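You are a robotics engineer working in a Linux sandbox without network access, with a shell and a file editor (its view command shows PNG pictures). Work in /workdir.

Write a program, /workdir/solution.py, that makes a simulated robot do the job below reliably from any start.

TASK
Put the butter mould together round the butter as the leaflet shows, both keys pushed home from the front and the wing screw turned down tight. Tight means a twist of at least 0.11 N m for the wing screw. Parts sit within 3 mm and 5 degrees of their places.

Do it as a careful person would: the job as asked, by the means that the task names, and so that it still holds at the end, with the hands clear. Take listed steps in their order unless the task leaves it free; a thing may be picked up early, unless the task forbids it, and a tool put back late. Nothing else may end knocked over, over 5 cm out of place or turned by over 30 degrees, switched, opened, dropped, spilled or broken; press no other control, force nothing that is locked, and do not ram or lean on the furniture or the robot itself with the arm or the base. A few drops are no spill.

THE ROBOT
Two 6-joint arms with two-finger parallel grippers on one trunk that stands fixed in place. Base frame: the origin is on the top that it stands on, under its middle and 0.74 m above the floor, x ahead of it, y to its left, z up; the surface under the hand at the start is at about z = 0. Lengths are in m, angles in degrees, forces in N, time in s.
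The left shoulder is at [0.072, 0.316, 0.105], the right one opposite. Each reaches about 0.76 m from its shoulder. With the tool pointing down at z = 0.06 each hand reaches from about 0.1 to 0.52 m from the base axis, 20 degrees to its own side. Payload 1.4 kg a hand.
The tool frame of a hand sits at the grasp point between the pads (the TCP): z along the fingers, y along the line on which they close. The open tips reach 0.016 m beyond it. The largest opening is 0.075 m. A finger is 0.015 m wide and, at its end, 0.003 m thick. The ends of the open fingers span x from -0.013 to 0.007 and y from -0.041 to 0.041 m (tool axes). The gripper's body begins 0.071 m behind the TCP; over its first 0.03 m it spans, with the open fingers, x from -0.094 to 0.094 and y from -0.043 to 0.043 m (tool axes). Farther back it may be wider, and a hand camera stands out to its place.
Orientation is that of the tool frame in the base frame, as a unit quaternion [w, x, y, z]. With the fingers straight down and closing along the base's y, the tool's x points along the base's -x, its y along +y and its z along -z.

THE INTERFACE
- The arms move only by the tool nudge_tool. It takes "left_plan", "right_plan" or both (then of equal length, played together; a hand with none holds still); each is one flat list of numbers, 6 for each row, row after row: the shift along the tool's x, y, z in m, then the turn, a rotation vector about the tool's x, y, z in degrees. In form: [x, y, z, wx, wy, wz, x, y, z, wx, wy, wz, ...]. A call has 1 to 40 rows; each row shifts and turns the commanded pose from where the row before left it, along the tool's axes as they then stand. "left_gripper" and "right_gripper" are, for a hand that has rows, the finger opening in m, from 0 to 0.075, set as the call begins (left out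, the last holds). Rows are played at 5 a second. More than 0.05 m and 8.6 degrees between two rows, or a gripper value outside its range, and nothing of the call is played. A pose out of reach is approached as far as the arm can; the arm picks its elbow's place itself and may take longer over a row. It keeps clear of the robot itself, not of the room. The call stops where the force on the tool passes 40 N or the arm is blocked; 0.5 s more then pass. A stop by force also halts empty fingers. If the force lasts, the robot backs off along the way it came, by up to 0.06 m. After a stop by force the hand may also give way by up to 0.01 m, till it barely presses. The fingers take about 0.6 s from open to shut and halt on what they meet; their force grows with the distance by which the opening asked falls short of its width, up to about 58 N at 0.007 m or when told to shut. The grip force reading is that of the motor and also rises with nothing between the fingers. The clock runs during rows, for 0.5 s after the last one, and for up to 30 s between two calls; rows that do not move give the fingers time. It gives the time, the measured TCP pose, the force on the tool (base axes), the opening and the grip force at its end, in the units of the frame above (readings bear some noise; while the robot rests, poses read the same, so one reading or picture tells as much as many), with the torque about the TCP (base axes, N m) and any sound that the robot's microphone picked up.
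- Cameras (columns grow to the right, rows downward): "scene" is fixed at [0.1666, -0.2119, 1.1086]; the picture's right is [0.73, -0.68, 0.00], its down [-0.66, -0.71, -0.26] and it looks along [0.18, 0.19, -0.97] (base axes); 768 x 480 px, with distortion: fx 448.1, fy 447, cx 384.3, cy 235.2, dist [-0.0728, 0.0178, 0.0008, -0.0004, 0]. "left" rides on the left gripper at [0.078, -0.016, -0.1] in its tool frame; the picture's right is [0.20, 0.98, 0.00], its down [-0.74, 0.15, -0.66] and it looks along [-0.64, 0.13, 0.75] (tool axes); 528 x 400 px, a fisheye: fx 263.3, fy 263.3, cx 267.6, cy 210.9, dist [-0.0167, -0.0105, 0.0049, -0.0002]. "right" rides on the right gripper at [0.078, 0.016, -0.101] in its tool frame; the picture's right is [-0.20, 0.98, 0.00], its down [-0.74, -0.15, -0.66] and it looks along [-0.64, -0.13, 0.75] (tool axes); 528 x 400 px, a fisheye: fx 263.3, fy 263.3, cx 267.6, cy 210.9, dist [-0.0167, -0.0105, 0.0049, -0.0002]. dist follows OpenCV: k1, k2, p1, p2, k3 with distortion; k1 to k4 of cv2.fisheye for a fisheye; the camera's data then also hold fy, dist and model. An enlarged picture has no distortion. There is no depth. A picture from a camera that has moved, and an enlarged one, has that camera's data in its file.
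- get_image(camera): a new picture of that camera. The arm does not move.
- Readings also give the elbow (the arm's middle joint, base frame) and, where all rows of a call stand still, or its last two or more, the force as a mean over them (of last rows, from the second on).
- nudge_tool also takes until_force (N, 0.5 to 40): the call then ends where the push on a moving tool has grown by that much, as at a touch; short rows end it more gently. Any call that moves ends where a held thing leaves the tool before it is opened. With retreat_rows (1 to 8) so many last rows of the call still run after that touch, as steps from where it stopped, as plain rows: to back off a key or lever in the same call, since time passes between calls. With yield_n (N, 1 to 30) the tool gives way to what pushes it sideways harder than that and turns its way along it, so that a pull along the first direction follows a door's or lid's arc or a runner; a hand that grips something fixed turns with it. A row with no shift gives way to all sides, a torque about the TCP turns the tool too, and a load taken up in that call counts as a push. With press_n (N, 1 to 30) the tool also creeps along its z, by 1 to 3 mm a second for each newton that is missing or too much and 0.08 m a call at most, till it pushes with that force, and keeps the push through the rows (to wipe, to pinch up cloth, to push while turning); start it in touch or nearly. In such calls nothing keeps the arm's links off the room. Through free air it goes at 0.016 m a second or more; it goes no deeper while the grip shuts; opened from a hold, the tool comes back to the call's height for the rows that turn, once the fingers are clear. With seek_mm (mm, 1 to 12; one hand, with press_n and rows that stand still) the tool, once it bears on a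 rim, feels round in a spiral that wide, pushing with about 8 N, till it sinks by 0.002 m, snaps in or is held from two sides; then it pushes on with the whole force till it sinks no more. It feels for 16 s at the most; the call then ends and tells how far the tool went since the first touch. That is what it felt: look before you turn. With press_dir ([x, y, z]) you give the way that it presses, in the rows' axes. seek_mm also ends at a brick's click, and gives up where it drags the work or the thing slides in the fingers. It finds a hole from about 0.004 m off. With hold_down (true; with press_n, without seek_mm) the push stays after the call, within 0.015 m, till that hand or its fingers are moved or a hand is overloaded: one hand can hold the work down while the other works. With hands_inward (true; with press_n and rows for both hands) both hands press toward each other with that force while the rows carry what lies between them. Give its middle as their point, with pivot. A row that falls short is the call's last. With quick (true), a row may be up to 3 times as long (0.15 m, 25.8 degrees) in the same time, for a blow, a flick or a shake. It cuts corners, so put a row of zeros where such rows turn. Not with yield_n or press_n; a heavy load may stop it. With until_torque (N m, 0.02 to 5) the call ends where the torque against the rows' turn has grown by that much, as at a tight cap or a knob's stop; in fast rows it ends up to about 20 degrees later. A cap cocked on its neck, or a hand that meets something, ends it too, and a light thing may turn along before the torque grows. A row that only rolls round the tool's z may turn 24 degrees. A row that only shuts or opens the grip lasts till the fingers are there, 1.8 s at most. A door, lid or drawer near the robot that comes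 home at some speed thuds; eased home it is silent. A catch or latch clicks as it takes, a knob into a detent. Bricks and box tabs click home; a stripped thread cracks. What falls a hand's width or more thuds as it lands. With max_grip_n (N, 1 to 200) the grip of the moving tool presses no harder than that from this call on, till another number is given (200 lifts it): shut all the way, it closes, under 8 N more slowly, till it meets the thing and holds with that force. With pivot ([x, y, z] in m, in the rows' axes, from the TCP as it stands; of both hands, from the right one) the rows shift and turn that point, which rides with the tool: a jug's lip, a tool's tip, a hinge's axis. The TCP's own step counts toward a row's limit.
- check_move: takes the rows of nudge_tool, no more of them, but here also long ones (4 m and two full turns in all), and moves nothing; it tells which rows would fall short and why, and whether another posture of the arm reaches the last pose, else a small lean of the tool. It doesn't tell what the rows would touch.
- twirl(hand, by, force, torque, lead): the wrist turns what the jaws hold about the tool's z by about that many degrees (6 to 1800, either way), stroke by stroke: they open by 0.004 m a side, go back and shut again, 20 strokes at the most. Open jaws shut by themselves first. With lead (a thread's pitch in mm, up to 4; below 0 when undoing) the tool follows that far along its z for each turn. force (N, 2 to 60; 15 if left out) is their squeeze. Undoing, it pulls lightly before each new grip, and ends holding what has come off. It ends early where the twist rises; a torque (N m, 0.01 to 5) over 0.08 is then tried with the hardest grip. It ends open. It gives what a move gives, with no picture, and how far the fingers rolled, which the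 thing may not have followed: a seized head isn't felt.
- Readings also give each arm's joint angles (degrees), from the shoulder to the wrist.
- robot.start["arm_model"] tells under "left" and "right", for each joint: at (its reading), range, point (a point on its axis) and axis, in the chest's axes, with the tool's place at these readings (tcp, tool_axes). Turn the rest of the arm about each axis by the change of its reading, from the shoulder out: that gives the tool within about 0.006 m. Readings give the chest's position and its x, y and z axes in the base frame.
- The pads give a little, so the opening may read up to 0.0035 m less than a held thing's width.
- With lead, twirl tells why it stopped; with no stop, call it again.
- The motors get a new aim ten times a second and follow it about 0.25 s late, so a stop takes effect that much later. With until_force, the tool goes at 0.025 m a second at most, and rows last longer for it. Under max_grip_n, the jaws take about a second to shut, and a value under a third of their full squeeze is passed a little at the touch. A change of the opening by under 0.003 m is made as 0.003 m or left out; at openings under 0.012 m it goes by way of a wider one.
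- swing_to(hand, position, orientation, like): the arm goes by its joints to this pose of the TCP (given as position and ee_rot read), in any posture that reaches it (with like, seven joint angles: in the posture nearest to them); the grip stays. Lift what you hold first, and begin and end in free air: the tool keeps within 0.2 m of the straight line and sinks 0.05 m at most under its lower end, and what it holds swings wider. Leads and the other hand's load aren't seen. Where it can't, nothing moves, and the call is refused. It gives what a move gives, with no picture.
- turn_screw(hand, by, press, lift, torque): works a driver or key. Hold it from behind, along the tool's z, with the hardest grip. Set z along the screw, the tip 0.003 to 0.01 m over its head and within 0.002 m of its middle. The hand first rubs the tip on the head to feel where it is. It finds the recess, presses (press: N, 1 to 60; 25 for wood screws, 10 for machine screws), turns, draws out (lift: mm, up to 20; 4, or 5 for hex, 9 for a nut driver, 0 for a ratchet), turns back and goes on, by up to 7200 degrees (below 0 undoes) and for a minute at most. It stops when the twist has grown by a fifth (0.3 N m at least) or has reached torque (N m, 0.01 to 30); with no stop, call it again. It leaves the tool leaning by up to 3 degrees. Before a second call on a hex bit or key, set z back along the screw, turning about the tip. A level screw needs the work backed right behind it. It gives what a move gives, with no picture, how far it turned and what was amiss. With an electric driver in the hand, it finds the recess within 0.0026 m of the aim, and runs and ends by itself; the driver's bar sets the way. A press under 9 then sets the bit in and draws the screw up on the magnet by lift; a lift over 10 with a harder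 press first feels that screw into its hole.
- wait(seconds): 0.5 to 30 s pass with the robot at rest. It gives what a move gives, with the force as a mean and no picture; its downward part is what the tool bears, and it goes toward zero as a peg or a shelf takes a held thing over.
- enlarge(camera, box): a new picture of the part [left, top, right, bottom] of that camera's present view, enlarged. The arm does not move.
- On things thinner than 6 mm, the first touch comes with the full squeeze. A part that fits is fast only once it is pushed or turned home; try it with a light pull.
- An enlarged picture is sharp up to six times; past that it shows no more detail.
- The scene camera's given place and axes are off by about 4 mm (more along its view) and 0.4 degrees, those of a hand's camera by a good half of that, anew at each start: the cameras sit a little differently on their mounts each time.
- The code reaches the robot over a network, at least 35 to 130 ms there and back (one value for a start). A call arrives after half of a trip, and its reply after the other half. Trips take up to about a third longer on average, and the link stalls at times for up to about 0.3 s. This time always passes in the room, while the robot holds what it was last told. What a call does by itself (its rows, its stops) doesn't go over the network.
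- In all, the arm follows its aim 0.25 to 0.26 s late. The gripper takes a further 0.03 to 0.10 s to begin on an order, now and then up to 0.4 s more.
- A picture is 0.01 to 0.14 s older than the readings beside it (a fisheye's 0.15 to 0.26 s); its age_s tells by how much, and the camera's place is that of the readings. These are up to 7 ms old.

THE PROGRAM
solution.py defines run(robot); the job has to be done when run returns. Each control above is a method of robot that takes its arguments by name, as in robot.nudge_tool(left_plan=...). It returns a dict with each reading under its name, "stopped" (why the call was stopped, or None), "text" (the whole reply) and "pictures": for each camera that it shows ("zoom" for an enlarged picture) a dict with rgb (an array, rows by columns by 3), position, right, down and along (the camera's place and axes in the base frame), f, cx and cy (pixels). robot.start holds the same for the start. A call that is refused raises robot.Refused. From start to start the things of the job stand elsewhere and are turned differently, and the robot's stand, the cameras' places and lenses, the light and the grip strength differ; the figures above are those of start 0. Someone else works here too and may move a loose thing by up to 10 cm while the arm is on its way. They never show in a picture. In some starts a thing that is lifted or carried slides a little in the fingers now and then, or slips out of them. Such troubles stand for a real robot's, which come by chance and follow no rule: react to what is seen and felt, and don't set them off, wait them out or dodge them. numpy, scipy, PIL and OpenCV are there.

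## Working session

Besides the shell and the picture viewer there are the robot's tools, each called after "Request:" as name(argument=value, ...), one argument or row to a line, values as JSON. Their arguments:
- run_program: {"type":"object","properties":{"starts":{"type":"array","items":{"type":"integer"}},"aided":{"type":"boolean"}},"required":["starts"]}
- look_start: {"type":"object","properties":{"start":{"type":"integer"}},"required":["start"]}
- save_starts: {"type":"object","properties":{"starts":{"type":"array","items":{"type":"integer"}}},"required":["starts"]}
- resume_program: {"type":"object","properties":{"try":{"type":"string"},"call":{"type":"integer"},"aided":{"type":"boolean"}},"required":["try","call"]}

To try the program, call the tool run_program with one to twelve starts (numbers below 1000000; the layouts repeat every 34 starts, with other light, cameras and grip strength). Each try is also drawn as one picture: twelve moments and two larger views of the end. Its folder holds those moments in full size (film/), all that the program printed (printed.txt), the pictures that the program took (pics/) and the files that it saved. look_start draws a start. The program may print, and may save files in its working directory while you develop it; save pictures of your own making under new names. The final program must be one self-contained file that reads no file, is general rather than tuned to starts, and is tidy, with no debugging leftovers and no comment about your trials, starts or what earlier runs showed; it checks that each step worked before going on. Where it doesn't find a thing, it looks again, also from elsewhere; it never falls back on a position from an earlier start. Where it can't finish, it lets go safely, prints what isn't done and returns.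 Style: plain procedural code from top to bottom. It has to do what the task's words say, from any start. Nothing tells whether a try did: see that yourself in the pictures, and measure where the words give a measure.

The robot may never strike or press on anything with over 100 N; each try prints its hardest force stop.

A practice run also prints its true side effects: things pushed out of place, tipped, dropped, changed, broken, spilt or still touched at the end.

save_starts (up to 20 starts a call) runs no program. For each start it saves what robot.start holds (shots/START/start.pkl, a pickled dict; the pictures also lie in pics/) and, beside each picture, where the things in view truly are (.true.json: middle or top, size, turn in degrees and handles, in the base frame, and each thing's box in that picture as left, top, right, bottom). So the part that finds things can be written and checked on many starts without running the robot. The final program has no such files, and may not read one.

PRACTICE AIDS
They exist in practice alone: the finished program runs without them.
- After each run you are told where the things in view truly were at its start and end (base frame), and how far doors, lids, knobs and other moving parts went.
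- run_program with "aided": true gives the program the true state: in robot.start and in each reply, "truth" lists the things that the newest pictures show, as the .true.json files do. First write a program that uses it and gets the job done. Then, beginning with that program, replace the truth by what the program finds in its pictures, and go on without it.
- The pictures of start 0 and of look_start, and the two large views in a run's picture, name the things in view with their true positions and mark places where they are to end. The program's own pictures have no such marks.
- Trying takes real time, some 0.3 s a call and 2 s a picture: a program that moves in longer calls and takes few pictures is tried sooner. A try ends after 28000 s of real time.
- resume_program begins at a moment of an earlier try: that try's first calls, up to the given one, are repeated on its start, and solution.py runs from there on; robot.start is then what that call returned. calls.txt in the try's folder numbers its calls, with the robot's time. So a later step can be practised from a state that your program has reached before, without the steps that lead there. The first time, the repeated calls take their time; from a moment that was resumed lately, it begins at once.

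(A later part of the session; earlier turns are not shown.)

```bash
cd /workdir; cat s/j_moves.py
```

```text
# ---------------------------------------------------------------- picking up and putting down

def shut(hand, width, force):
    """Shuts the fingers on something this wide; a gentle grip first closes only a little beyond the touch."""
    if force < 10:
        set_fingers(hand, width - 0.0025, force)
    for _ in range(4):
        before = ARMS[hand]['gap']
        set_fingers(hand, 0, force)
        if ARMS[hand]['gap'] < width + 0.001 or before - ARMS[hand]['gap'] < 0.0005:
            break
    if not width - 0.005 < ARMS[hand]['gap'] < width + 0.005:
        raise Trouble(f"the {hand} fingers shut to {ARMS[hand]['gap'] / MM:.0f} mm on a thing of {width / MM:.0f} mm")


def first_station(hand, T, above, away):
    """The posture of the first look: 5 cm farther from this pose than the second, or less where the arm lacks the room."""
    for extra in (0.05, 0.025):
        try:
            q = upright_enough(hand, shift(*(above + extra) * away) @ T)
        except Trouble:
            continue
        if room(hand, q) > 0 and clearance(hand, q - ARMS[hand]['offset'], balls_of(hand), FIXTURES) > 0.008:
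            return q
    return upright_enough(hand, shift(*above * away) @ T)


def approach(hand, thing, grip, opening, above, loose=0.0, away=UP):
    """Brings the open fingers round a thing from that side, looking at it on the way."""
    if ARMS[OTHER[hand]]['load'] is not thing:
        park(OTHER[hand])
    ARMS[hand]['tried'].append(joints_for(hand, thing['pose'] @ grip))
    travel(hand, first_station(hand, thing['pose'] @ grip, above, away), away, opening)
    look(hand, thing, True, loose, 'on' in thing)
    check_sight(thing, 0.5)
    trim(hand)
    for _ in range(4):
        arrive(hand, upright_enough(hand, shift(*above * away) @ thing['pose'] @ grip), away)
        look(hand, thing, False, loose / 3)
        check_sight(thing, 0.5)
        trim(hand)
        if norm((tool(hand) - thing['pose'] @ grip)[:3, 3] - above * away) < 1.3 * MM:
            break
    slide(hand, thing['pose'] @ grip, 0.03)


def draw_back(hand):
    """Draws a held key out of its tenon, if it is in one."""
    key = ARMS[hand]['load']
    if key and key['kind'] == 'key' and 0.125 < key['pose'][2, 3] < 0.14:
        move_by(hand, -0.045 * key['pose'][:3, 1], 0.02)


def grasp(hand, part, grip, kind, away, loose):
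    """Comes at the part from that side and shuts the fingers on it; a leaning grip turns it square to the pads."""
    offsets = apply(part['pose'], SHAPES[part['kind']]['points']) - (part['pose'] @ grip)[:3, 3]
    approach(hand, part, grip, kind['opening'], (offsets @ away)[norm(np.cross(offsets, away)) < 0.045].max() + 0.023, loose, away)
    shut(hand, kind['width'], kind['force'])
    held = turn('x', np.arcsin(grip[2, 1] * (abs(grip[2, 1]) < 0.5))) @ inv(grip)
    ARMS[hand].update(load=part, held=held, seat=held, grip=kind, tried=ARMS[hand]['tried'][:-1])
    part.update(match=1.0, doubts=0, confirmed=False)


def pick(hand, part, grip, spare=None):
    loose = 1.5 * ('on' in part or part['kind'] == 'butter' or part['pose'][2, 2] < 0.99)
    grasp(hand, part, grip, spare or PARTS[part['kind']], way_out(part['pose'] @ grip), loose)
    carrier = part.pop('on', None)
    part['homes'] = [(carrier, inv(carrier['pose']) @ part['pose'])] if carrier else []
    draw_back(hand)
    move_by(hand, 0.02 * UP, 0.03)
    move_by(hand, (0.075 if carrier else 0.04) * UP, 0.08)
    look(hand)
    check_load(hand)


def load_to(hand, pose):
    """The pose of the tool that puts its load at this pose."""
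    return pose @ inv(ARMS[hand]['held'])


def let_go(hand, rise=0.06):
    arm = ARMS[hand]
    part = arm['load']
    part.update(pose=tool(hand) @ arm['held'], squeezed=1)
    arm['load'] = None
    set_fingers(hand, arm['grip']['width'] + 0.008)
    move_by(hand, 0.02 * UP, 0.03)
    move_by(hand, (rise - 0.02) * UP, 0.08)


def set_down(hand, pose, rise=0.0):
    """Sets the load down at a free spot, letting go this much above it."""
    part = ARMS[hand]['load']
    under = [thing for thing in standing() if distance(WALLS[thing['kind']] @ inv(thing['pose']), pose[:3, 3] - 2 * MM * UP) < 0]
    park(OTHER[hand])
    travel(hand, upright_enough(hand, load_to(hand, shift(z=rise + 0.035) @ pose)), UP)
    if under:
        root = group_of(under[0])[0]
        relative = inv(root['pose']) @ pose
        look(hand, root, True)
        check_sight(root)
        pose = root['pose'] @ relative
    else:
        look(hand)
    trim(hand)
    arrive(hand, upright_enough(hand, load_to(hand, shift(z=rise + 0.012) @ pose)), UP)
    slide(hand, load_to(hand, shift(z=rise - (0.002 if under else 0.004)) @ pose), 0.015)
    let_go(hand)
    part['pose'] = pose
    if under and root['kind'] == 'base':
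        part['on'] = root


def back_off(hand, opening):
    set_fingers(hand, min(opening, 0.075))
    move_by(hand, -0.07 * tool(hand)[:3, 2])


def hand_over(giver, onward):
    """Passes a part that was taken with a spare grip to the other hand, which takes it the right way round."""
    arm, taker, part = ARMS[giver], OTHER[giver], ARMS[giver]['load']
    _, pose, grip = choose_meeting(giver, part['kind'], inv(arm['held']), arm['grip']['width'], onward)
    if grip is None:
        part['doubts'] = 2
        raise Trouble(f"the {taker} hand cannot take over the {part['kind']}")
    park(taker)
    travel(giver, joints_for(giver, load_to(giver, pose)), UP)
    look(giver)
    check_load(giver)
    try:
        grasp(taker, part, grip, PARTS[part['kind']], -(part['pose'] @ grip)[:3, 2], 4.0)
    except Trouble:
        part.pop('lost', None)
        back_off(taker, PARTS[part['kind']]['opening'])
        raise
    arm['load'], part['homes'] = None, []
    back_off(giver, arm['grip']['width'] + 0.012)
    park(giver)
    look(taker)
    check_load(taker)


def empty_hands():
    """Sets down whatever a hand holds."""
    for hand, arm in ARMS.items():
        if arm['load']:
            set_down(hand, *spot_for_load(hand))


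def push(part):
    """Slides a part that no hand can take to where one can."""
    choice = choose_push(part)
    if not choice:
        part['berth'] = 12
        of_kind('base')[0].pop('site', None)
        raise Trouble(f"no hand can reach the {part['kind']}")
    hand, T, bear, way = choice
    approach(hand, part, inv(part['pose']) @ T, 0, 0.045, 1.5 * ('on' in part), way_out(T))
    move_by(hand, -bear * UP, 0.02)
    move_by(hand, way, 0.03)
    move_by(hand, 0.06 * way_out(T) - 0.01 * unit(way))
    part.update(pose=shift(*way - 0.012 * unit(way)) @ part['pose'], lost=True)
    find_lost()


def relay(part, onward, keep_out=()):
    """Brings a part to a spot, or into a hand, from which it gets to its place more easily."""
    if takeable(part, part['pose']) > 0 or part['kind'] == 'butter':
        hand, grip, pose = choose_relay(part, onward, keep_out)
        pick(hand, part, grip)
        return set_down(hand, pose)
    choice = choose_spare(part, onward)
    if not choice:
        return push(part)
    pick(choice[0], part, *choice[1:])
    hand_over(choice[0], onward)


# ---------------------------------------------------------------- putting a part in its place

def align(hand, guide, place, away, tolerance, looking=True):
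    """Moves the load till the pictures, else the readings, show it at this place, given in the guide's frame; the way in counts less."""
    for _ in range(6):
        arrive(hand, upright_enough(hand, load_to(hand, guide['pose'] @ place)), guide['pose'][:3, :3] @ away)
        if looking:
            look(hand, guide)
            check_sight(guide)
            check_load(hand)
        trim(hand)
        if norm(load_miss(hand, guide, place) * (1 - 0.8 * np.abs(away))).max() < tolerance:
            return


def load_miss(hand, guide, place):
    """How far each corner of the load is from this place, in the guide's axes."""
    return misplacement(ARMS[hand]['load']['kind'], tool(hand) @ ARMS[hand]['held'], guide['pose'] @ place) @ place[:3, :3].T


def wriggle(hand, guide):
    """Feels sideways with a load that is held up, bearing down lightly; True once it sinks."""
    T, height = forward(hand, ARMS[hand]['aim']), tool(hand)[2, 3]
    for x, y in np.array([(0, 2), (0, -2), (2, 0), (-2, 0), (0, 3.5), (0, -3.5), (3.5, 0), (-3.5, 0)]) * MM:
        slide(hand, shift(*guide['pose'][:3, :3] @ (x, y, height - 0.005 - T[2, 3])) @ T, 0.012)
        if tool(hand)[2, 3] < height - 0.0025:
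            return True
    return False


def feed(hand, guide, place, start, end, bear):
    """Slides the load from one shift off its place to the other, a little at a time, till it is held up for good."""
    way, length = guide['pose'][:3, :3] @ unit(end - start), norm(end - start)
    wriggles = 0 if bear or ARMS[hand]['load']['kind'] == 'butter' else 2
    for share in np.linspace(0, 1, int(length / 0.009) + 2)[1:]:
        offset = start + share * (end - start) - np.interp(share, (0.45, 0.75), (bear, 0)) * UP
        slide(hand, load_to(hand, guide['pose'] @ shift(*offset) @ place), 0.012)
        if (forward(hand, ARMS[hand]['aim']) - tool(hand))[:3, 3] @ way > 0.004 + 2 * bear:
            if not wriggles or (load_miss(hand, guide, place) - end)[:, 2].max() < 0.004 or not wriggle(hand, guide):
                return
            wriggles -= 1


def let_go_height(hand, pose, task):
    """How far above this pose the load has to be let go for the fingers to keep clear."""
    heights = np.linspace(*task['let_go'], 14)
    balls = releasing_balls(hand, task['kind'])
    spare = distance(obstacles(standing()), apply(load_to(hand, shift(z=heights) @ pose), balls[:, :3])) - balls[:, 3]
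    return heights[np.argmax(np.r_[spare.min(1)[:-1] > 2.5 * MM, True])]


def insert(hand, guide, place, task):
    """Puts the load in its place, given in the guide's frame; where it catches, draws back and aims anew."""
    rng = np.random.default_rng(0)
    hover, near, away = task['hover'], task['near'], unit(np.sign(task['hover']))
    way_out = np.eye(3)[np.abs(near).argmax()] * np.sign(near)
    beside = task['beside'] * SIDE[hand] * (place @ inv(ARMS[hand]['held']))[:3, 1]
    park(OTHER[hand])
    over = guide['pose'] @ shift(*hover + beside) @ place
    for rise in (0.17 - over[2, 3], 0) if over[2, 3] < 0.13 else (0,):
        travel(hand, upright_enough(hand, load_to(hand, shift(z=rise) @ guide['pose'] @ shift(*hover + beside) @ place)), UP)
        look(hand, guide, True)
        check_sight(guide)
    trim(hand)
    base = guide.get('on', guide)
    ARMS[hand]['load']['homes'].insert(0, (base, inv(base['pose']) @ guide['pose'] @ place))
    for attempt in range(6):
        align(hand, guide, shift(*hover + beside) @ place, UP, 3 * MM)
        slide(hand, load_to(hand, guide['pose'] @ shift(*near + beside + (hover - near) * (0.4, 0.4, 0.15)) @ place))
        aside = np.cross(way_out, rng.normal(size=3)) * 0.3 * MM * attempt
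        if task['beside']:
            align(hand, guide, shift(*near + beside) @ place, away, 1.2 * MM)
        align(hand, guide, shift(*near + aside) @ place, away, 0.6 * MM, not task['beside'])
        height = let_go_height(hand, guide['pose'] @ place, task)
        feed(hand, guide, place, way_out * (near @ way_out) + aside, way_out * height + aside, task['bear'])
        if (load_miss(hand, guide, place) @ way_out).max() < height + 0.012:
            look(hand, guide)
            if (load_miss(hand, guide, place) @ way_out).mean() < np.interp(height, task['let_go'], task['within']):
                return
        slide(hand, load_to(hand, guide['pose'] @ shift(*near) @ place), 0.03)
        slide(hand, load_to(hand, guide['pose'] @ shift(*hover) @ place), 0.03)
        look(hand)
        check_load(hand)
    raise Trouble(f"the {task['name']} does not go in")


def nearest_place(part, base, task):
    return min(base['pose'] @ task['places'], key=lambda place: norm(misplacement(part['kind'], part['pose'], place)).max())


def in_place(part, base, task):
    """Whether the part, as last seen, sits in its place; the screw need only stand in its hole."""
    if part.get('on') is not base:
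        return False
    if part['kind'] == 'screw':
        at = inv(base['pose']) @ part['pose']
        return norm(at[:2, 3]) < 0.005 and at[2, 3] < 0.13 and at[2, 2] > np.cos(8 * DEG)
    miss = misplacement(part['kind'], part['pose'], nearest_place(part, base, task))
    return norm(miss).max() < 0.005 and (part['kind'] != 'key' or abs(miss[:, 1].mean()) < 0.002)


def check_seat(hand, part, base, task):
    """Looks at a part that was just let go, and once more from a better viewpoint if it does not seem to sit in its place."""
    expected = inv(base['pose']) @ part['pose']
    look(hand, part, True, 1.0, True)
    if has_moved(base) or not shows(part) or not in_place(part, base, task):
        part['pose'] = base['pose'] @ expected
        inspect(part)
        check_sight(part)
    if not in_place(part, base, task):
        raise Trouble(f"the {task['name']} does not sit in its place")


def fetch(part, base, task):
    """Gets the part into a hand that can put it in its place, by way of free spots if need be."""
    for _ in range(8):
        onward = onward_merits(part, base, task)
        if onward.max() < 0:
            base.pop('site', None)
            break
        for hand, arm in ARMS.items():
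            if arm['load'] is part and arm['grip'] is not PARTS[part['kind']]:
                hand_over(hand, onward)
        for hand, arm in ARMS.items():
            if arm['load'] is part and placing_merits(hand, part, base, task, inv(arm['held'])[None]).max() > 0:
                return hand
        empty_hands()
        choice = choose_grip(part, onward)
        if choice:
            pick(choice[0], part, choice[1])
            return choice[0]
        relay(part, onward)
    raise Trouble(f"no grip takes the {task['name']} to its place")


def next_part(base, task):
    """Of two like parts the one in hand comes first, then one that is already on the base, then the one that is easier to get."""
    parts = unplaced(task['kind'])
    return max(parts, key=lambda part: (any(arm['load'] is part for arm in ARMS.values()), part.get('on') is base,
                                        choose_grip(part, onward_merits(part, base, task)) is not None, takeable(part, part['pose']) > 0))


def fit_part(base, task):
    part = next_part(base, task)
    if not in_place(part, base, task):
        hand = fetch(part, base, task)
        merit = placing_merits(hand, part, base, task, inv(ARMS[hand]['held'])[None])[:, 0]
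        if part['kind'] == 'screw':
            start_screw(hand, base, task, merit > min(0, merit.max() - 1e-6))
        else:
            insert(hand, base, task['places'][merit.argmax()], task)
        let_go(hand)
        part.update(on=base, pose=part['pose'] if part['kind'] == 'screw' else nearest_place(part, base, task))
        check_seat(hand, part, base, task)
    part.update(task=task['name'], pose=part['pose'] if part['kind'] == 'screw' else nearest_place(part, base, task))


# ---------------------------------------------------------------- the wing screw

PITCH = 0.002
TWISTS = dict(free=[0.09], calm=12, stiff=0)  # torque readings of the free-running screw; degrees turned since the last twist, and against a firm one


def helix(hand, bar, T, angles):
    """The postures that turn the tool from this pose clockwise about the bar's hole, as far as the joints allow."""
    q = joints_for(hand, bar['pose'] @ shift(z=-PITCH * angles / (2 * np.pi)) @ turn('z', -angles) @ inv(bar['pose']) @ T)
    return q[np.cumprod(leeway(q - ARMS[hand]['offset']) > 1.2 * DEG) > 0]


def start_screw(hand, base, task, usable):
    """Sets the screw into the bar's hole, turned so that the same grip can give it its first part of a turn."""
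    arm, bar, places = ARMS[hand], of_kind('bar')[0], base['pose'] @ task['places'][usable]
    angles = np.arange(0, 100, 5) * DEG

    def first_turn(T):
        q = helix(hand, bar, T, angles)
        return q[np.cumprod(clearance(hand, q, balls_of(hand)[:len(gripper_balls(hand, 0))], obstacles(standing())) > 3 * MM) > 0]

    place = max(places, key=lambda place: len(first_turn(load_to(hand, place))) + joint_room(hand, [load_to(hand, shift(*task['near']) @ place)]) / (2 * DEG))
    insert(hand, bar, inv(bar['pose']) @ place, task)
    play(hand, [arm['aim'], *first_turn(forward(hand, arm['aim']))])


def screw_height(screw, bar):
    """How high the screw's tip is over the bar's underside."""
    return (inv(bar['pose']) @ screw['pose'])[2, 3]


def stroke(hand, bar, sweep):
    """Turns the gripped screw by this angle, in small strides once the twist rises; True when it stands against its stop."""
    q = helix(hand, bar, forward(hand, ARMS[hand]['aim']), np.arange(0, sweep, DEG))
    k, twist = 0, 0
    while k < len(q) - 1:
        stride = 10 if TWISTS['calm'] >= 12 else 2 if twist < 0.25 else 1
        k = min(k + stride, len(q) - 1)
        reading = play(hand, [q[k]])[hand + '_wrist_torque'][2]
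        twist = reading - np.median(TWISTS['free'])
        TWISTS['free'] += [reading] * (stride == 10)
        TWISTS['stiff'] += stride * (twist > 0.2)
        TWISTS['calm'] = (TWISTS['calm'] + stride) * (twist < 0.07)
        if twist > 0.42 or TWISTS['stiff'] > 120:
            regain(hand)
            return True
    return False


def turn_down(screw, bar):
    """Turns the screw by half turns, taking the wing anew for each, till it stands against its stop."""
    hand, at = max(SIDE, key=lambda hand: turning_room(hand, bar['pose'])), None
    for _ in range(20):
        middle = turning_poses(hand, bar['pose'], 0.0)
        start = wrap(2 * (yaw_of(screw['pose']) + np.pi / 2 - yaw_of(middle) - 15 * DEG)) / 2 + 15 * DEG
        screw['pose'] = bar['pose'] @ shift(z=screw_height(screw, bar)) @ turn('z', yaw_of(screw['pose']) - yaw_of(bar['pose']))
        if at is None:
            approach(hand, screw, inv(screw['pose']) @ turning_poses(hand, bar['pose'], start), 0.072, 0.045, 1.0)
        else:
            back = upright_enough(hand, turning_poses(hand, bar['pose'], np.linspace(at, start, 24)))
            play(hand, [*back, back[-1]])
            look(hand, screw, True, 1.0)
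            check_sight(screw)
            slide(hand, turning_poses(hand, bar['pose'], start))
        shut(hand, PARTS['screw']['width'], 200)
        held = inv(tool(hand)) @ screw['pose']
        screw['stopped'] = stroke(hand, bar, start + 91 * DEG)
        screw['pose'], at = tool(hand) @ held, wrap(yaw_of(tool(hand)) - yaw_of(middle))
        set_fingers(hand, 0.072)
        if screw['stopped']:
            return move_by(hand, 0.05 * UP)
    raise Trouble('the wing screw does not get tight')


def tighten(screw, bar):
    if not screw.get('stopped'):
        turn_down(screw, bar)
    inspect(screw)
    check_sight(screw)
    if screw_height(screw, bar) > 0.0015:
        screw['stopped'] = False
        raise Trouble('the wing screw binds before it is down')


# ---------------------------------------------------------------- sliding the base to where the hands can work on it

def drag(hand, base, grip, way):
    """Takes the base by a post and slides it through these poses."""
    arm = ARMS[hand]
    approach(hand, base, grip, 0.075, 0.085)
    shut(hand, 0.0317 if abs(grip[1, 1]) > 0.5 else 0.0239, 200)
    held = inv(tool(hand)) @ base['pose']
    q = upright_enough(hand, shift(z=0.001) @ np.array(way) @ grip)
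    q[1:-1] = (q[:-2] + 2 * q[1:-1] + q[2:]) / 4
    play(hand, paced(hand, [arm['aim'], *q[1:]], 0.06))
    for _ in range(2):
        trim(hand, 8 * DEG)
        play(hand, [arm['aim']] * 2)
    arm.update(sag=np.zeros(6), pull=np.zeros(6))
    play(hand, [arm['q']] * 2)
    base['pose'] = level(tool(hand) @ held)
    set_fingers(hand, 0.075)
    move_by(hand, 0.1 * UP, 0.08)
    look(hand, base, True)
    check_sight(base, 0.5)


def arrange_base(base):
    for _ in range(10):
        way = plan_base(base)
        if not way:
            return
        empty_hands()
        part = in_the_way(base, way)
        if part:
            relay(part, np.ones((2, len(PARTS[part['kind']]['grips']))), [dict(kind='base', pose=pose) for pose, _ in way])
        else:
            first = way[0][1]
            count = next((k for k, (_, grip) in enumerate(way) if grip != first), len(way))
            drag(list(SIDE)[first // 8], base, POST_GRIPS[first % 8], [pose for pose, _ in way[:count]])
```

```bash
cd /workdir; cat s/f_arm.py; cat s/y_run.py
```

```text
# ---------------------------------------------------------------- moving an arm

ROBOT = {}
ARMS = {hand: dict(offset=np.zeros(6), usual=np.zeros(6), sag=np.zeros(6), pull=np.zeros(6), load=None, barred=[], tried=[]) for hand in SIDE}
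THINGS = []
FRICTION = np.array([0.25, 0.7, 0.6, 0.6, 0.45, 0.45]) * DEG
PARKED = np.array([25, -30, 10, 80, 0, 0]) * DEG
UP = np.array([0, 0, 1.0])


class Trouble(Exception):
    """A step did not go as meant; the caller looks again and tries anew."""


def own_side(hand, q):
    return q * (SIDE[hand], 1, 1, 1, SIDE[hand], SIDE[hand])


PARKED_WALLS = {hand: arm_walls(hand, own_side(hand, PARKED)) - (0, 0, 0, 0.01) for hand in SIDE}


def tool_as_read(reply, hand):
    w, x, y, z = reply[hand + '_ee_rot']
    T = shift(*reply[hand + '_position'])
    T[:3, :3] = Rotation.from_quat([x, y, z, w]).as_matrix()
    return T


def camera_as_read(picture):
    T = shift(*picture['position'])
    T[:3, :3] = Rotation.from_matrix(np.c_[picture['right'], picture['down'], picture['along']]).as_matrix()
    return T


def take_readings(reply):
    for hand, arm in ARMS.items():
        arm.update(q=joints_for(hand, tool_as_read(reply, hand)) + arm['offset'], gap=reply[hand + '_finger_gap'])
    return reply


def begin(robot):
    ROBOT['robot'] = robot
    take_readings(robot.start)
    for hand, arm in ARMS.items():
        T = tool_as_read(robot.start, hand)
        mount = inv(T) @ camera_as_read(robot.start['pictures'][hand])
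        arm.update(command=T, aim=arm['q'], given_mount=mount, mount=mount)


def tool(hand):
    return forward(hand, ARMS[hand]['q'])


def room(hand, q):
    """How far a posture is from a stretched arm, from postures that the robot refused, and from the ends of the joints' ranges as read."""
    spare = np.fmin(leeway(q - ARMS[hand]['offset']), (q[..., 2] + 60 * DEG) / 3)
    for barred in ARMS[hand]['barred']:
        spare = np.fmin(spare, np.abs(q - barred).max(-1) - 8 * DEG)
    return spare


def set_offset(hand, offset):
    """Sets by how much the joints truly differ from their readings."""
    arm = ARMS[hand]
    arm.update(q=arm['q'] + offset - arm['offset'], aim=arm['aim'] + offset - arm['offset'], offset=offset)


def command(hand, T):
    """Sets the commanded pose outright, since rows only change it and no reading tells it."""
    x, y, z, w = Rotation.from_matrix(T[:3, :3]).as_quat()
    try:
        take_readings(ROBOT['robot'].swing_to(hand=hand, position=T[:3, 3].tolist(), orientation=[float(w), float(x), float(y), float(z)]))
    except ROBOT['robot'].Refused:
        pass
    ARMS[hand]['command'] = T


def regain(hand):
    """After a stop, aims the arm at where it is."""
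    arm = ARMS[hand]
    read = np.clip(arm['q'] - arm['offset'], LOW + 0.3 * DEG, HIGH - 0.3 * DEG)
    command(hand, forward(hand, read))
    arm.update(aim=read + arm['offset'], sag=np.zeros(6), pull=np.zeros(6))


def play(hand, path, opening=None, **options):
    """Sends the arm through these postures, a row each, leading every joint by its friction."""
    arm, rows = ARMS[hand], []
    for q in path:
        arm['pull'] = np.clip(arm['pull'] + (q - arm['aim']) / (0.1 * DEG), -1, 1)
        T = forward(hand, np.clip(q - arm['offset'] + arm['sag'] + arm['pull'] * FRICTION, LOW + 0.3 * DEG, HIGH - 0.3 * DEG))
        step = step_of(inv(arm['command']) @ T)
        for left in range(int(max(norm(step[:3]) / 0.049, norm(step[3:]) / (8.5 * DEG))) + 1, 0, -1):
            step = step_of(inv(arm['command']) @ T) / left
            arm['command'] = arm['command'] @ shift(*step[:3]) @ screw_motion(np.r_[0, 0, 0, step[3:]])
            rows.append(np.r_[step[:3], step[3:] / DEG])
        arm['aim'] = q
    if opening is not None:
        options[hand + '_gripper'] = float(opening)
    for first in range(0, len(rows), 40):
        reply = take_readings(ROBOT['robot'].nudge_tool(**{hand + '_plan': np.ravel(rows[first:first + 40]).tolist()}, **options))
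        fault = reply['stopped'] or next((key for key in reply if 'out of reach' in key), None)
        if fault:
            arm['barred'] += [q for q in (arm['q'], arm['aim']) if not reply['stopped'] and np.abs(q - arm['q']).max() < 25 * DEG]
            regain(hand)
            raise Trouble(f'the {hand} arm stopped: {fault}')
    return reply


def paced(hand, postures, speed=0.2):
    """Rows along the joint path through these postures, at about this speed of the tool (m/s)."""
    dense = np.vstack([np.linspace(a, b, 20, endpoint=False) for a, b in zip(postures, postures[1:])] + [postures[-1]])
    T = forward(hand, dense)
    steps = inv(T[:-1]) @ T[1:]
    length = np.r_[0, np.cumsum(np.maximum(norm(steps[:, :3, 3]), 0.33 * Rotation.from_matrix(steps[:, :3, :3]).magnitude()) + 1e-9)]
    at = np.linspace(0, length[-1], int(length[-1] / (0.2 * speed)) + 2)[1:]
    return list(np.array([np.interp(at, length, joint) for joint in dense.T]).T)


def leaning(hand, T, angles):
    """Each pose, with the tool's tip leaning away from the shoulder by each of these angles."""
    at = T[..., None, :3, 3]
    about = shift(*np.moveaxis(at, -1, 0)) @ turn('z', np.arctan2(at[..., 1] - ROOT[hand][1], at[..., 0] - ROOT[hand][0]))
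    return about @ turn('y', -angles) @ inv(about) @ T[..., None, :, :]


def upright_enough(hand, T):
    """The postures for these poses, with the tool leaning outward, else inward, where the wrist cannot bend or the arm cannot reach."""
    q = joints_for(hand, leaning(hand, T, np.r_[np.arange(0, 50, 0.5), np.arange(0, -30, -0.5)] * DEG))
    fine = (q[..., 3] - ARMS[hand]['offset'][3] < HIGH[3] - 1.2 * DEG) & (q[..., 2] > -62 * DEG)
    if not fine.any(-1).all():
        raise Trouble(f'a pose is beyond the {hand} arm')
    return np.take_along_axis(q, fine.argmax(-1)[..., None, None], -2)[..., 0, :]


def slide(hand, goal, speed=0.04):
    """Takes the tool to a pose on the straight way."""
    T = forward(hand, ARMS[hand]['aim'])
    way = step_of(inv(T) @ goal)
    poses = np.array([T @ shift(*way[:3] * share) @ screw_motion(np.r_[0, 0, 0, way[3:] * share]) for share in np.linspace(0, 1, 7)])
    play(hand, paced(hand, upright_enough(hand, poses), speed))


def move_by(hand, shifts, speed=0.06):
    slide(hand, shift(*shifts) @ forward(hand, ARMS[hand]['aim']), speed)


def easing(hand, q, away):
    """The last rows into a posture: every joint comes the same way each time, so it stops alike each time."""
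    T = forward(hand, q)
    twists = joint_twists(hand, q)
    sideways = np.sign((twists[:3] - skew(T[:3, 3]) @ twists[3:]).T @ away + 1e-3)
    rates = np.nan_to_num(joints_for(hand, shift(*unit(away) * 0.004) @ T) - q) / DEG
    back = np.where(np.abs(rates) > 0.15, np.sign(rates), sideways) * (0.6, 1, 1, 1, 0.7, 0.7)
    return [q + back * share * DEG for share in (1, 1, 0.65, 0.35, 0.15, 0.05, 0)]


def arrive(hand, q, away, way=(), opening=None):
    """Goes along the way and eases into the posture."""
    last = easing(hand, q, np.array(away, float))
    play(hand, paced(hand, [ARMS[hand]['aim'], *way, last[0]]) + last[1:], opening)


def trim(hand, most=2 * DEG):
    """What the joints now fall short of their aim is made up from the next move on."""
    arm = ARMS[hand]
    arm['sag'] = np.clip(arm['sag'] + 0.6 * (arm['aim'] - arm['q']), -most, most)


def set_fingers(hand, opening, force=200):
    play(hand, [ARMS[hand]['aim']], opening, max_grip_n=force)


def balls_of(hand, gap=None):
    arm = ARMS[hand]
    balls = gripper_balls(hand, arm['gap'] if gap is None else gap)
    return np.vstack([balls, load_balls(arm['load']['kind'], arm['held'])]) if arm['load'] else balls


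def standing(*but):
    """The things that are in no hand, without these."""
    skipped = [id(thing) for thing in but] + [id(arm['load']) for arm in ARMS.values()]
    return [thing for thing in THINGS if id(thing) not in skipped]


def surroundings(hand):
    return np.concatenate([obstacles(standing()), PARKED_WALLS[OTHER[hand]]])


def route(hand, goal, gap=None):
    """Postures between the present one and the goal that keep the arm and its load clear."""
    start, balls, rng = ARMS[hand]['aim'], balls_of(hand, gap), np.random.default_rng(1)
    walls = np.concatenate([obstacles(standing()), arm_walls(OTHER[hand], ARMS[OTHER[hand]]['q'])])
    ends = np.array([start, goal])
    at_ends, places = clearance(hand, ends, balls, walls), forward(hand, ends)[:, :3, 3]
    lifts = np.array([0, -0.6, -1, 0.3, 0, 0]) * rng.uniform(0, 40 * DEG, (240, 2, 1))
    scatter = rng.normal(size=(240, 2, 6)) * np.linspace(0, 25 * DEG, 240)[:, None, None] * (0.6, 0.8, 0.8, 1, 1, 1)
    vias = np.clip(ends + lifts + scatter, LOW + 6 * DEG, HIGH - 4 * DEG)
    ways = [ends] + sorted((np.vstack([start, via, goal]) for via in vias), key=lambda way: np.abs(np.diff(way, axis=0)).max(1).sum())
    for margin in (0.03, 0.012):
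        for way in ways:
            q = np.array(paced(hand, way, 0.07))
            frames = links(hand, q)
            need = np.minimum(margin, (at_ends - 2 * MM + 6 * margin * norm(frames[6][:, None, :3, 3] - places)).min(1))
            if norm(frames[4][:, :2, 3] - ROOT[hand][:2]).min() > 0.07 and all(np.all(clearance(hand, q[k::3], balls, walls) > need[k::3]) for k in range(min(3, len(q)))):
                return list(way[1:-1])
    raise Trouble(f'no clear way for the {hand} arm')


def travel(hand, q, away=None, opening=None):
    """Takes the arm to a posture by a clear way; with away, it eases in from that side."""
    set_offset(hand, ARMS[hand]['usual'])
    command(hand, ARMS[hand]['command'])
    way = route(hand, q, None if opening is None else max(opening, ARMS[hand]['gap']))
    ARMS[hand]['sag'] = np.zeros(6)
    if away is None:
        play(hand, paced(hand, [ARMS[hand]['aim'], *way, q]), opening)
    else:
        arrive(hand, q, away, way, opening)


def park(hand):
    if np.abs(ARMS[hand]['aim'] - own_side(hand, PARKED)).max() > 10 * DEG:
        travel(hand, own_side(hand, PARKED))


# ---------------------------------------------------------------- the job

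def do_step(base, task):
    if not done(STEPS[7]) and ('site' not in base or norm(misplacement('base', base['pose'], base['site'])).max() > 0.03):
        arrange_base(base)
        base['site'] = base['pose']
    fit_part(base, task)


def finish():
    base = of_kind('base')[0]
    for task in STEPS:
        if not done(task):
            persist(do_step, base, task)
        for arm in ARMS.values():
            arm.update(barred=[], tried=[])
    persist(tighten, of_kind('screw')[0], of_kind('bar')[0])


def withdraw():
    """Sets down what the hands hold and takes them clear of everything."""
    for thing in THINGS:
        thing.pop('lost', None)
    for action in (recover, empty_hands, lambda: park('left'), lambda: park('right')):
        try:
            persist(action)
        except Trouble as trouble:
            print('While withdrawing:', trouble)


def run(robot):
    begin(robot)
    try:
        persist(survey)
        persist(find_missing)
        finish()
    except Trouble as trouble:
        left = [task['name'] for task in STEPS if not done(task)] + ['tightening the wing screw']
        print(f"Stopped because {trouble}. Not done: {', '.join(left)}.")
    withdraw()
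```

```bash
cd /workdir; cat s/k_recover.py; cat s/h_look.py
```

```text
# ---------------------------------------------------------------- looking again, and recovering from trouble

WANTED = {'base': 1, 'rack': 1, 'pattern': 1, 'butter': 1, 'press': 1, 'bar': 1, 'key': 2, 'screw': 1}


def search(kind, scene, around=None, attitudes=(UPRIGHT,)):
    """Looks for a thing round a spot and then all over the table, till two pictures agree; gives the thing or None, and the pictures."""
    targets = [] if around is None else [(np.r_[around, 0], np.r_[around, 0.2])] * 4
    views, sightings = [], []
    targets += [(np.array([x, y, 0]), None) for y in (0.45, 0.15, -0.15, -0.45) for x in (0.2, 0.48)]
    while targets and len(views) < 18:
        target, near = targets.pop(0)
        views.append(picture(go_to_see(target, views)))
        thing = spot(kind, views[-1:], scene, attitudes, near)
        if thing:
            same = [other for other in sightings if norm(middle_of(other) - middle_of(thing)) < 0.03]
            if same:
                return max(same + [thing], key=lambda thing: thing['match']), views
            sightings.append(thing)
            targets.insert(0, (middle_of(thing), np.r_[middle_of(thing)[:2], 0.06]))
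    return None, views


def views_round(around, reach, scene):
    """Sharp pictures of the place round a spot from three sides, fitted to the known things there."""
    near = [thing for thing in scene if thing['kind'] != 'leaflet' and distance(WALLS[thing['kind']] @ inv(thing['pose']), around) < 0.07]
    groups = [[member for member in scene if member.get('on', member) is root] for root in scene if any(thing.get('on', thing) is root for thing in near)]
    known, views = [member for group in groups for member in group], []
    for _ in range(3):
        whole = picture(go_to_see(around, views))
        views.append(enlarged(whole, around + reach * np.vstack([np.c_[disc(0.9), np.zeros(24)], 0.4 * UP])))
        if known:
            fit([whole], known, scene, [together([whole, views[-1]], wobble(whole, 2.5))], (9, 5, 3), (2, 1.2))
    if known:
        fit(views, known, scene, [[(view, wobble(view))] for view in views] + [together(group, sliding(group[0], 2, 1)) for group in groups])
    for thing in known:
        if thing['kind'] in PARTS and 'on' not in thing and thing['edges'] > 30 and thing['match'] < 0.4:
            thing['lost'] = True
    return views, 0.5 if any(shows(thing, 0.6) for thing in known) else 2.0


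def known_things():
    return [thing for thing in standing() if not thing.get('lost')]


def fallen_near(kind, around, reach):
    """The part as it lies near this spot, in whatever attitude; None if it is not there."""
    views, play = views_round(around, reach, known_things())
    scene = known_things()
    found = tumbled(kind, views, scene, around, reach + 0.03)
    if kind == 'pattern':
        found += [dict(thing, pose=thing['pose'] @ shift(z=0.012) @ turn('x', np.pi)) for thing in found]
    for thing in found:
        own = [dict(view) for view in views]
        doubts = [[(thing, freedom(shift(*middle_of(thing)), (2, 2, 2), (3, 3, 3)))]] + [[(view, wobble(view, play))] for view in own]
        fit(own, [thing], scene + [thing], doubts, (9, 5, 3), (2, 1.2))
        thing['gain'] = stands_out(thing, own, scene)
    found = [thing for thing in found if thing['match'] > 0.5 and thing['edges'] > 60 and thing['gain'] > 0.3]
    return max(found, key=lambda thing: (thing['match'] + thing['gain'] - 0.7) * thing['edges'], default=None)


def settle(part, scene):
    """Notes what a found part rests on, and takes a slight tilt or height for an error of sight."""
    body, pose, middle = SHAPES[part['kind']], part['pose'], shift(*middle_of(part))
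    if part['kind'] in ('bar', 'butter') and pose[2, 2] < 0:
        pose = pose @ shift(z=body['high'][2]) @ turn('x', np.pi)
    steepest = np.abs(pose[2, :3]).argmax()
    tilt = np.cross(pose[:3, steepest] * np.sign(pose[2, steepest]), UP)
    if norm(tilt) < 5 * DEG:
        pose = middle @ screw_motion(np.r_[0, 0, 0, tilt]) @ inv(middle) @ pose
    points = apply(pose, body['points'])
    height = points[:, 2].min() - SHAPES['slab']['high'][2] * (part['kind'] == 'butter')
    bearing = points if norm(tilt) > 5 * DEG or height > 0.008 else np.r_[middle[:2, 3], 0.003][None]
    for root in [thing.get('on', thing) for thing in scene if distance(WALLS[thing['kind']] @ inv(thing['pose']), bearing).min() < 0.005]:
        if root['kind'] in ('base', 'rack'):
            part['on'] = root
    part['pose'] = pose if 'on' in part or height > 0.008 else shift(z=-height) @ pose


def refind_part(part):
    """Finds a part that has been moved or has fallen, first round the spot where it was last, then all over the table."""
    kind = part['kind']
    found = fallen_near(kind, np.r_[middle_of(part)[:2], 0.025], 0.13)
    for everywhere in (False, True):
        if everywhere:
            found = search(kind, known_things(), middle_of(part)[:2], (*ATTITUDES.get(kind, (UPRIGHT,)), *FALLEN[kind]))[0]
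        closer = found and fallen_near(kind, middle_of(found), norm(SHAPES[kind]['high'] - SHAPES[kind]['low']) / 2 + 0.01)
        if closer or found and everywhere:
            part.update(pose=(closer or found)['pose'], confirmed=True)
            return settle(part, known_things())
    raise Trouble(f'the {kind} cannot be found')


def found_at_home(part):
    """Whether a lost part stands on the carrier that it was last on, was lifted from or was being put on."""
    last_seen, carrier = part['pose'], part.get('on')
    homes = ([(carrier, inv(carrier['pose']) @ last_seen)] if carrier else []) + part.get('homes', [])
    for carrier, place in [home for home in homes if norm((home[0]['pose'] @ home[1] - last_seen)[:2, 3]) < 0.12][:3]:
        part.update(on=carrier, pose=carrier['pose'] @ place)
        if stands_out(part, inspect(part)[1:], standing(part)) > 0.28 and shows(part, 0.55):
            return True
    part['pose'] = last_seen
    return False


def refind(thing):
    """Finds a thing that has been moved or dropped, with all that stands on it."""
    if found_at_home(thing):
        return
    thing.pop('on', None)
    if thing['kind'] in PARTS:
        return refind_part(thing)
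    group, kind = group_of(thing), thing['kind']
    members = [inv(thing['pose']) @ member['pose'] for member in group]
    if len(group) > 1:
        kind = 'group'
        SHAPES[kind] = shape('wood', [pr for member, T in zip(group, members) for pr in placed(SHAPES[member['kind']]['prisms'], T)])
    scene = [other for other in THINGS if not any(other is member for member in group)]
    found, _ = search(kind, scene, thing['pose'][:2, 3])
    if not found:
        raise Trouble(f"the {thing['kind']} cannot be found")
    if thing['kind'] == 'base' and found['pose'][:3, 0] @ thing['pose'][:3, 0] < 0:
        found['pose'] = found['pose'] @ turn('z', np.pi)
    thing['confirmed'] = norm(middle_of(thing) - apply(found['pose'] @ inv(thing['pose']), middle_of(thing))) < 0.015
    for member, T in zip(group, members):
        member['pose'] = found['pose'] @ T


def find_missing():
    """Searches for each thing that the survey did not show."""
    for kind, count in WANTED.items():
        while len(of_kind(kind)) < count:
            thing, views = search('full rack' if kind == 'rack' else kind, THINGS, None, ATTITUDES.get(kind, (UPRIGHT,)))
            if not thing:
                raise Trouble(f'the {kind} cannot be found')
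            take_in(thing, views)


def find_lost():
    for thing in THINGS * 2:
        if thing.get('lost'):
            refind(thing)
            del thing['lost']


def lift_clear(hand):
    """Takes the tool up, or as far out of the way as the arm allows."""
    T = tool(hand)
    outward = unit((T[:3, 3] - ROOT[hand]) * (1, 1, 0))
    for way in ((0.2 - T[2, 3]) * way_out(T), 0.06 * way_out(T), 0.05 * UP + 0.05 * outward, 0.05 * UP - 0.05 * outward):
        try:
            return move_by(hand, way)
        except Trouble:
            pass


def recover():
    """Gets the hands clear and finds what is lost."""
    for hand, arm in ARMS.items():
        part = arm['load']
        if part:
            set_fingers(hand, 0, arm['grip']['force'])
            if arm['gap'] < max(arm['grip']['width'] - 0.007, 0.003):
                part.update(lost=True, pose=level(tool(hand) @ arm['held']), squeezed=1)
                arm['load'] = None
        if tool(hand)[2, 3] < 0.19:
            if not arm['load']:
                set_fingers(hand, min(0.075, arm['gap'] + 0.012))
            draw_back(hand)
            lift_clear(hand)
        if arm['load'] and part['doubts'] > 1:
            set_down(hand, *spot_for_load(hand))
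            part['lost'] = True
    find_lost()


def persist(action, *arguments):
    """Does a thing; after a trouble, recovers and tries again."""
    for attempt in range(6):
        try:
            if attempt:
                recover()
            return action(*arguments)
        except (Trouble, ROBOT['robot'].Refused) as trouble:
            last = trouble
    raise Trouble(str(last))


# ---------------------------------------------------------------- looking from close by

JOINT_PLAY = np.array([0.7, 0.6, 0.6, 0.7, 1.0, 1.0]) * DEG


def group_of(thing):
    """The carrier that a thing stands on, or the thing itself, and all that stands on it."""
    root = thing.get('on', thing)
    return [root] + [other for other in THINGS if other.get('on') is root]


def own_freedom(thing, shifts, turns):
    """The thing's play about its middle; butter and keys that lie flat stay so."""
    lift = 0 if thing['kind'] in ('butter', 'key') and thing['pose'][2, 2] > 0.9999 else 1
    middle = thing['pose'] @ shift(*SHAPES[thing['kind']]['body'].mean(0))
    return [(thing, freedom(middle, np.multiply(shifts, (1, 1, lift)), np.multiply(turns, (lift, lift, 1))))]


def in_fingers(hand, size):
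    """The ways in which the load can slide and swivel between the pads; a round boss can also spin."""
    load = ARMS[hand]['load']
    spin = freedom(load['pose'], (0, 0, 0), (0, 0, 3 * size * (load['kind'] == 'press')))
    return [(load, np.c_[freedom(tool(hand), (3 * size, 0, 3 * size), (0, 3 * size, 0)), spin])]


def find_load(hand, view):
    """Follows the load in the fingers, and searches for it if it has slid."""
    load = ARMS[hand]['load']
    load['pose'], usual = tool(hand) @ ARMS[hand]['seat'], load['match']
    start, found = load['pose'], []
    for size, drop in ((0.5, 0), (1.5, 0), (1.5, 0.008), (1.5, 0.016)):
        load['pose'] = shift(z=-drop) @ start
        fit([view], [load], THINGS, [in_fingers(hand, size)], (9, 5, 3) if size > 1 else (), (2, 1.2, 0.8))
        found.append((load['match'] + 0.04 * (size < 1) - 2 * drop, load['pose']))
        if size < 1 and load['match'] > usual - 0.04:
            break
    load['pose'] = max(found, key=lambda pair: pair[0])[1]


def find_on_carrier(thing, view):
    """Searches round a thing's place on its carrier; it has left that place only if it fits clearly better elsewhere."""
    start, found = thing['pose'], []
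    tries = dict(butter=[UPRIGHT], key=[UPRIGHT], screw=turn('z', np.arange(-90, 90, 15) * DEG)).get(thing['kind'], shift(z=np.array((0, 0.008, 0.016))))
    for size, change in [(0.15, UPRIGHT)] + [(1, change) for change in tries]:
        thing['pose'] = start @ change
        doubt = own_freedom(thing, size * np.array((4, 4, 3)), size * np.array((4, 5, 4)))
        fit([view], [thing], THINGS, [doubt], (9, 5, 3) if size == 1 else (), (2, 1.2, 0.8))
        found.append((thing['match'] + 0.12 * (size < 1), thing['pose'] if size == 1 else start))
        if size < 1 and thing['match'] > 0.7:
            break
    thing['pose'] = max(found, key=lambda pair: pair[0])[1]


def look(hand, subject=None, rough=False, loose=0.0, astray=False, repeats=2):
    """Fits a picture: the arm's true posture, where the subject stands, and how the load sits in the fingers.

    With rough, the subject may be a good way off; loose tells how much play it has on its carrier, astray that it may have left
    its place there. A poor fit is repeated with a wider search."""
    arm, views = ARMS[hand], [picture(hand)]
    load = [arm['load']] if arm['load'] else []
    group = group_of(subject) if subject else []
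    others = [(member, inv(group[0]['pose']) @ member['pose']) for member in group[1:] if member is not subject]
    offset = arm['offset']

    def doubts(size):
        joints = together(views + load, joint_twists(hand, arm['q']) * JOINT_PLAY)
        own = [own_freedom(subject, loose * np.array((1, 1, 0.6)), [0.8 * loose] * 3)] if loose and size == 1 else []
        return [joints] + ([together(group, sliding(group[0], 3 * size, 1.5 * size))] if group else []) + own

    close_up = (load or [subject])[0]
    if rough and group and not load:
        offset = offset + JOINT_PLAY * fit(views, group, THINGS, doubts(2.5), (13, 9, 5, 3), (2.5, 1.5))[0]
    corners = apply(close_up['pose'], SHAPES[close_up['kind']]['corners'])
    views.append(enlarged(views[0], np.vstack([corners, corners - 0.012 * UP])))
    in_hand, askew = [], freedom(tool(hand), (0, 0.3, 0), (0.3, 0, 0.3))
    if astray:
        find_on_carrier(subject, views[1])
    if load:
        find_load(hand, views[1])
        if rough and group:
            offset = offset + JOINT_PLAY * fit(views[:1], group, THINGS, doubts(2.5), (13, 9, 5, 3), (2.5, 1.5))[0]
        load[0]['leash'], in_hand = 1.0, [in_fingers(hand, 0.2), [(load[0], askew)]]
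    rattle = [own_freedom(member, (0.5, 0.5, 0), (0.3, 0, 0.3)) for member, _ in others]
    x = fit(views, group + load, THINGS, doubts(1) + rattle + in_hand, tolerances=(4, 2, 1, 0.6))
    set_offset(hand, offset + JOINT_PLAY * x[0])
    for member, place in others:
        member['pose'] = group[0]['pose'] @ place
    if load:
        del load[0]['leash']
        from_tool = arm['mount'] @ inv(views[0]['pose'])
        arm.update(held=from_tool @ load[0]['pose'], seat=from_tool @ screw_motion(-askew @ x[-1]) @ load[0]['pose'])
        load[0]['pose'] = tool(hand) @ arm['held']
    if group and repeats and group[0]['weakest'] < 0.55:
        return look(hand, subject, True, loose, astray, repeats - 1)
    return views


def shows(thing, least=0.45):
    return thing['match'] > least and thing['edges'] > 12


def has_moved(root):
    """Whether the last picture speaks against the place of a thing on the table; one whose place a search has confirmed is trusted more."""
    return root['match'] < 0.45 or root['weakest'] < (0.2 if root.get('confirmed') else 0.38)


def check_sight(thing, least=0.45):
    """Notes a thing, or its carrier, as lost if the last picture did not show it."""
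    root = thing.get('on', thing)
    if has_moved(root) or not shows(thing, least):
        (root if has_moved(root) else thing)['lost'] = True
        raise Trouble(f"the {thing['kind']} is not where it was")


def check_load(hand):
    part = ARMS[hand]['load']
    part['doubts'] = 0 if shows(part, 0.4) else part['doubts'] + 1
    if part['doubts']:
        raise Trouble(f"the {part['kind']} is not in the fingers as it was taken")


def viewpoint(target, views):
    """A hand and a clear posture whose camera looks down at the target, from another side than these views."""
    rng, options = np.random.default_rng(len(views)), []
    for hand, arm in ARMS.items():
        q = rng.uniform(np.array([-100, -45, -45, 30, -45, -105]) * DEG, np.array([100, 50, 40, 83, 45, 105]) * DEG, (20000, 6))
        eye = forward(hand, q) @ arm['mount']
        seen, at = apply(inv(eye), target[None])[:, 0], eye[:, :3, 3]
        cost = 3 * norm(unit(seen) - (0, -0.35, 0.94)) + 4 * np.abs(norm(seen) - 0.33) + 1.5 * (1 - unit(at - target)[:, 2]) + 0.15 * np.abs(q - arm['aim']).max(1)
        cost += sum(np.exp(-norm(at - view['pose'][:3, 3]) / 0.08) for view in views) + 2 * bool(arm['load'])
        best = np.argsort(cost)[:150]
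        best = best[(clearance(hand, q[best], balls_of(hand), surroundings(hand), 0.15) > 0.03) & (room(hand, q[best]) > DEG)]
        options += [(cost[k], hand, q[k]) for k in best[:1]]
    if not options:
        raise Trouble('there is no clear place to look from')
    return min(options, key=lambda option: option[0])[1:]


def go_to_see(target, views=()):
    hand, q = viewpoint(target, views)
    park(OTHER[hand])
    travel(hand, q, UP)
    return hand


def inspect(part):
    """Looks at a part on its carrier from a good viewpoint."""
    return look(go_to_see(middle_of(part)), part, True, 1.0, True)


def misplacement(kind, pose, goal):
    """How far each corner of a thing is from where it should be, in the goal's axes."""
    low, high = SHAPES[kind]['low'], SHAPES[kind]['high']
    corners = np.transpose(grid(*zip(low, high)))
    return apply(inv(goal) @ pose, corners) - corners
```

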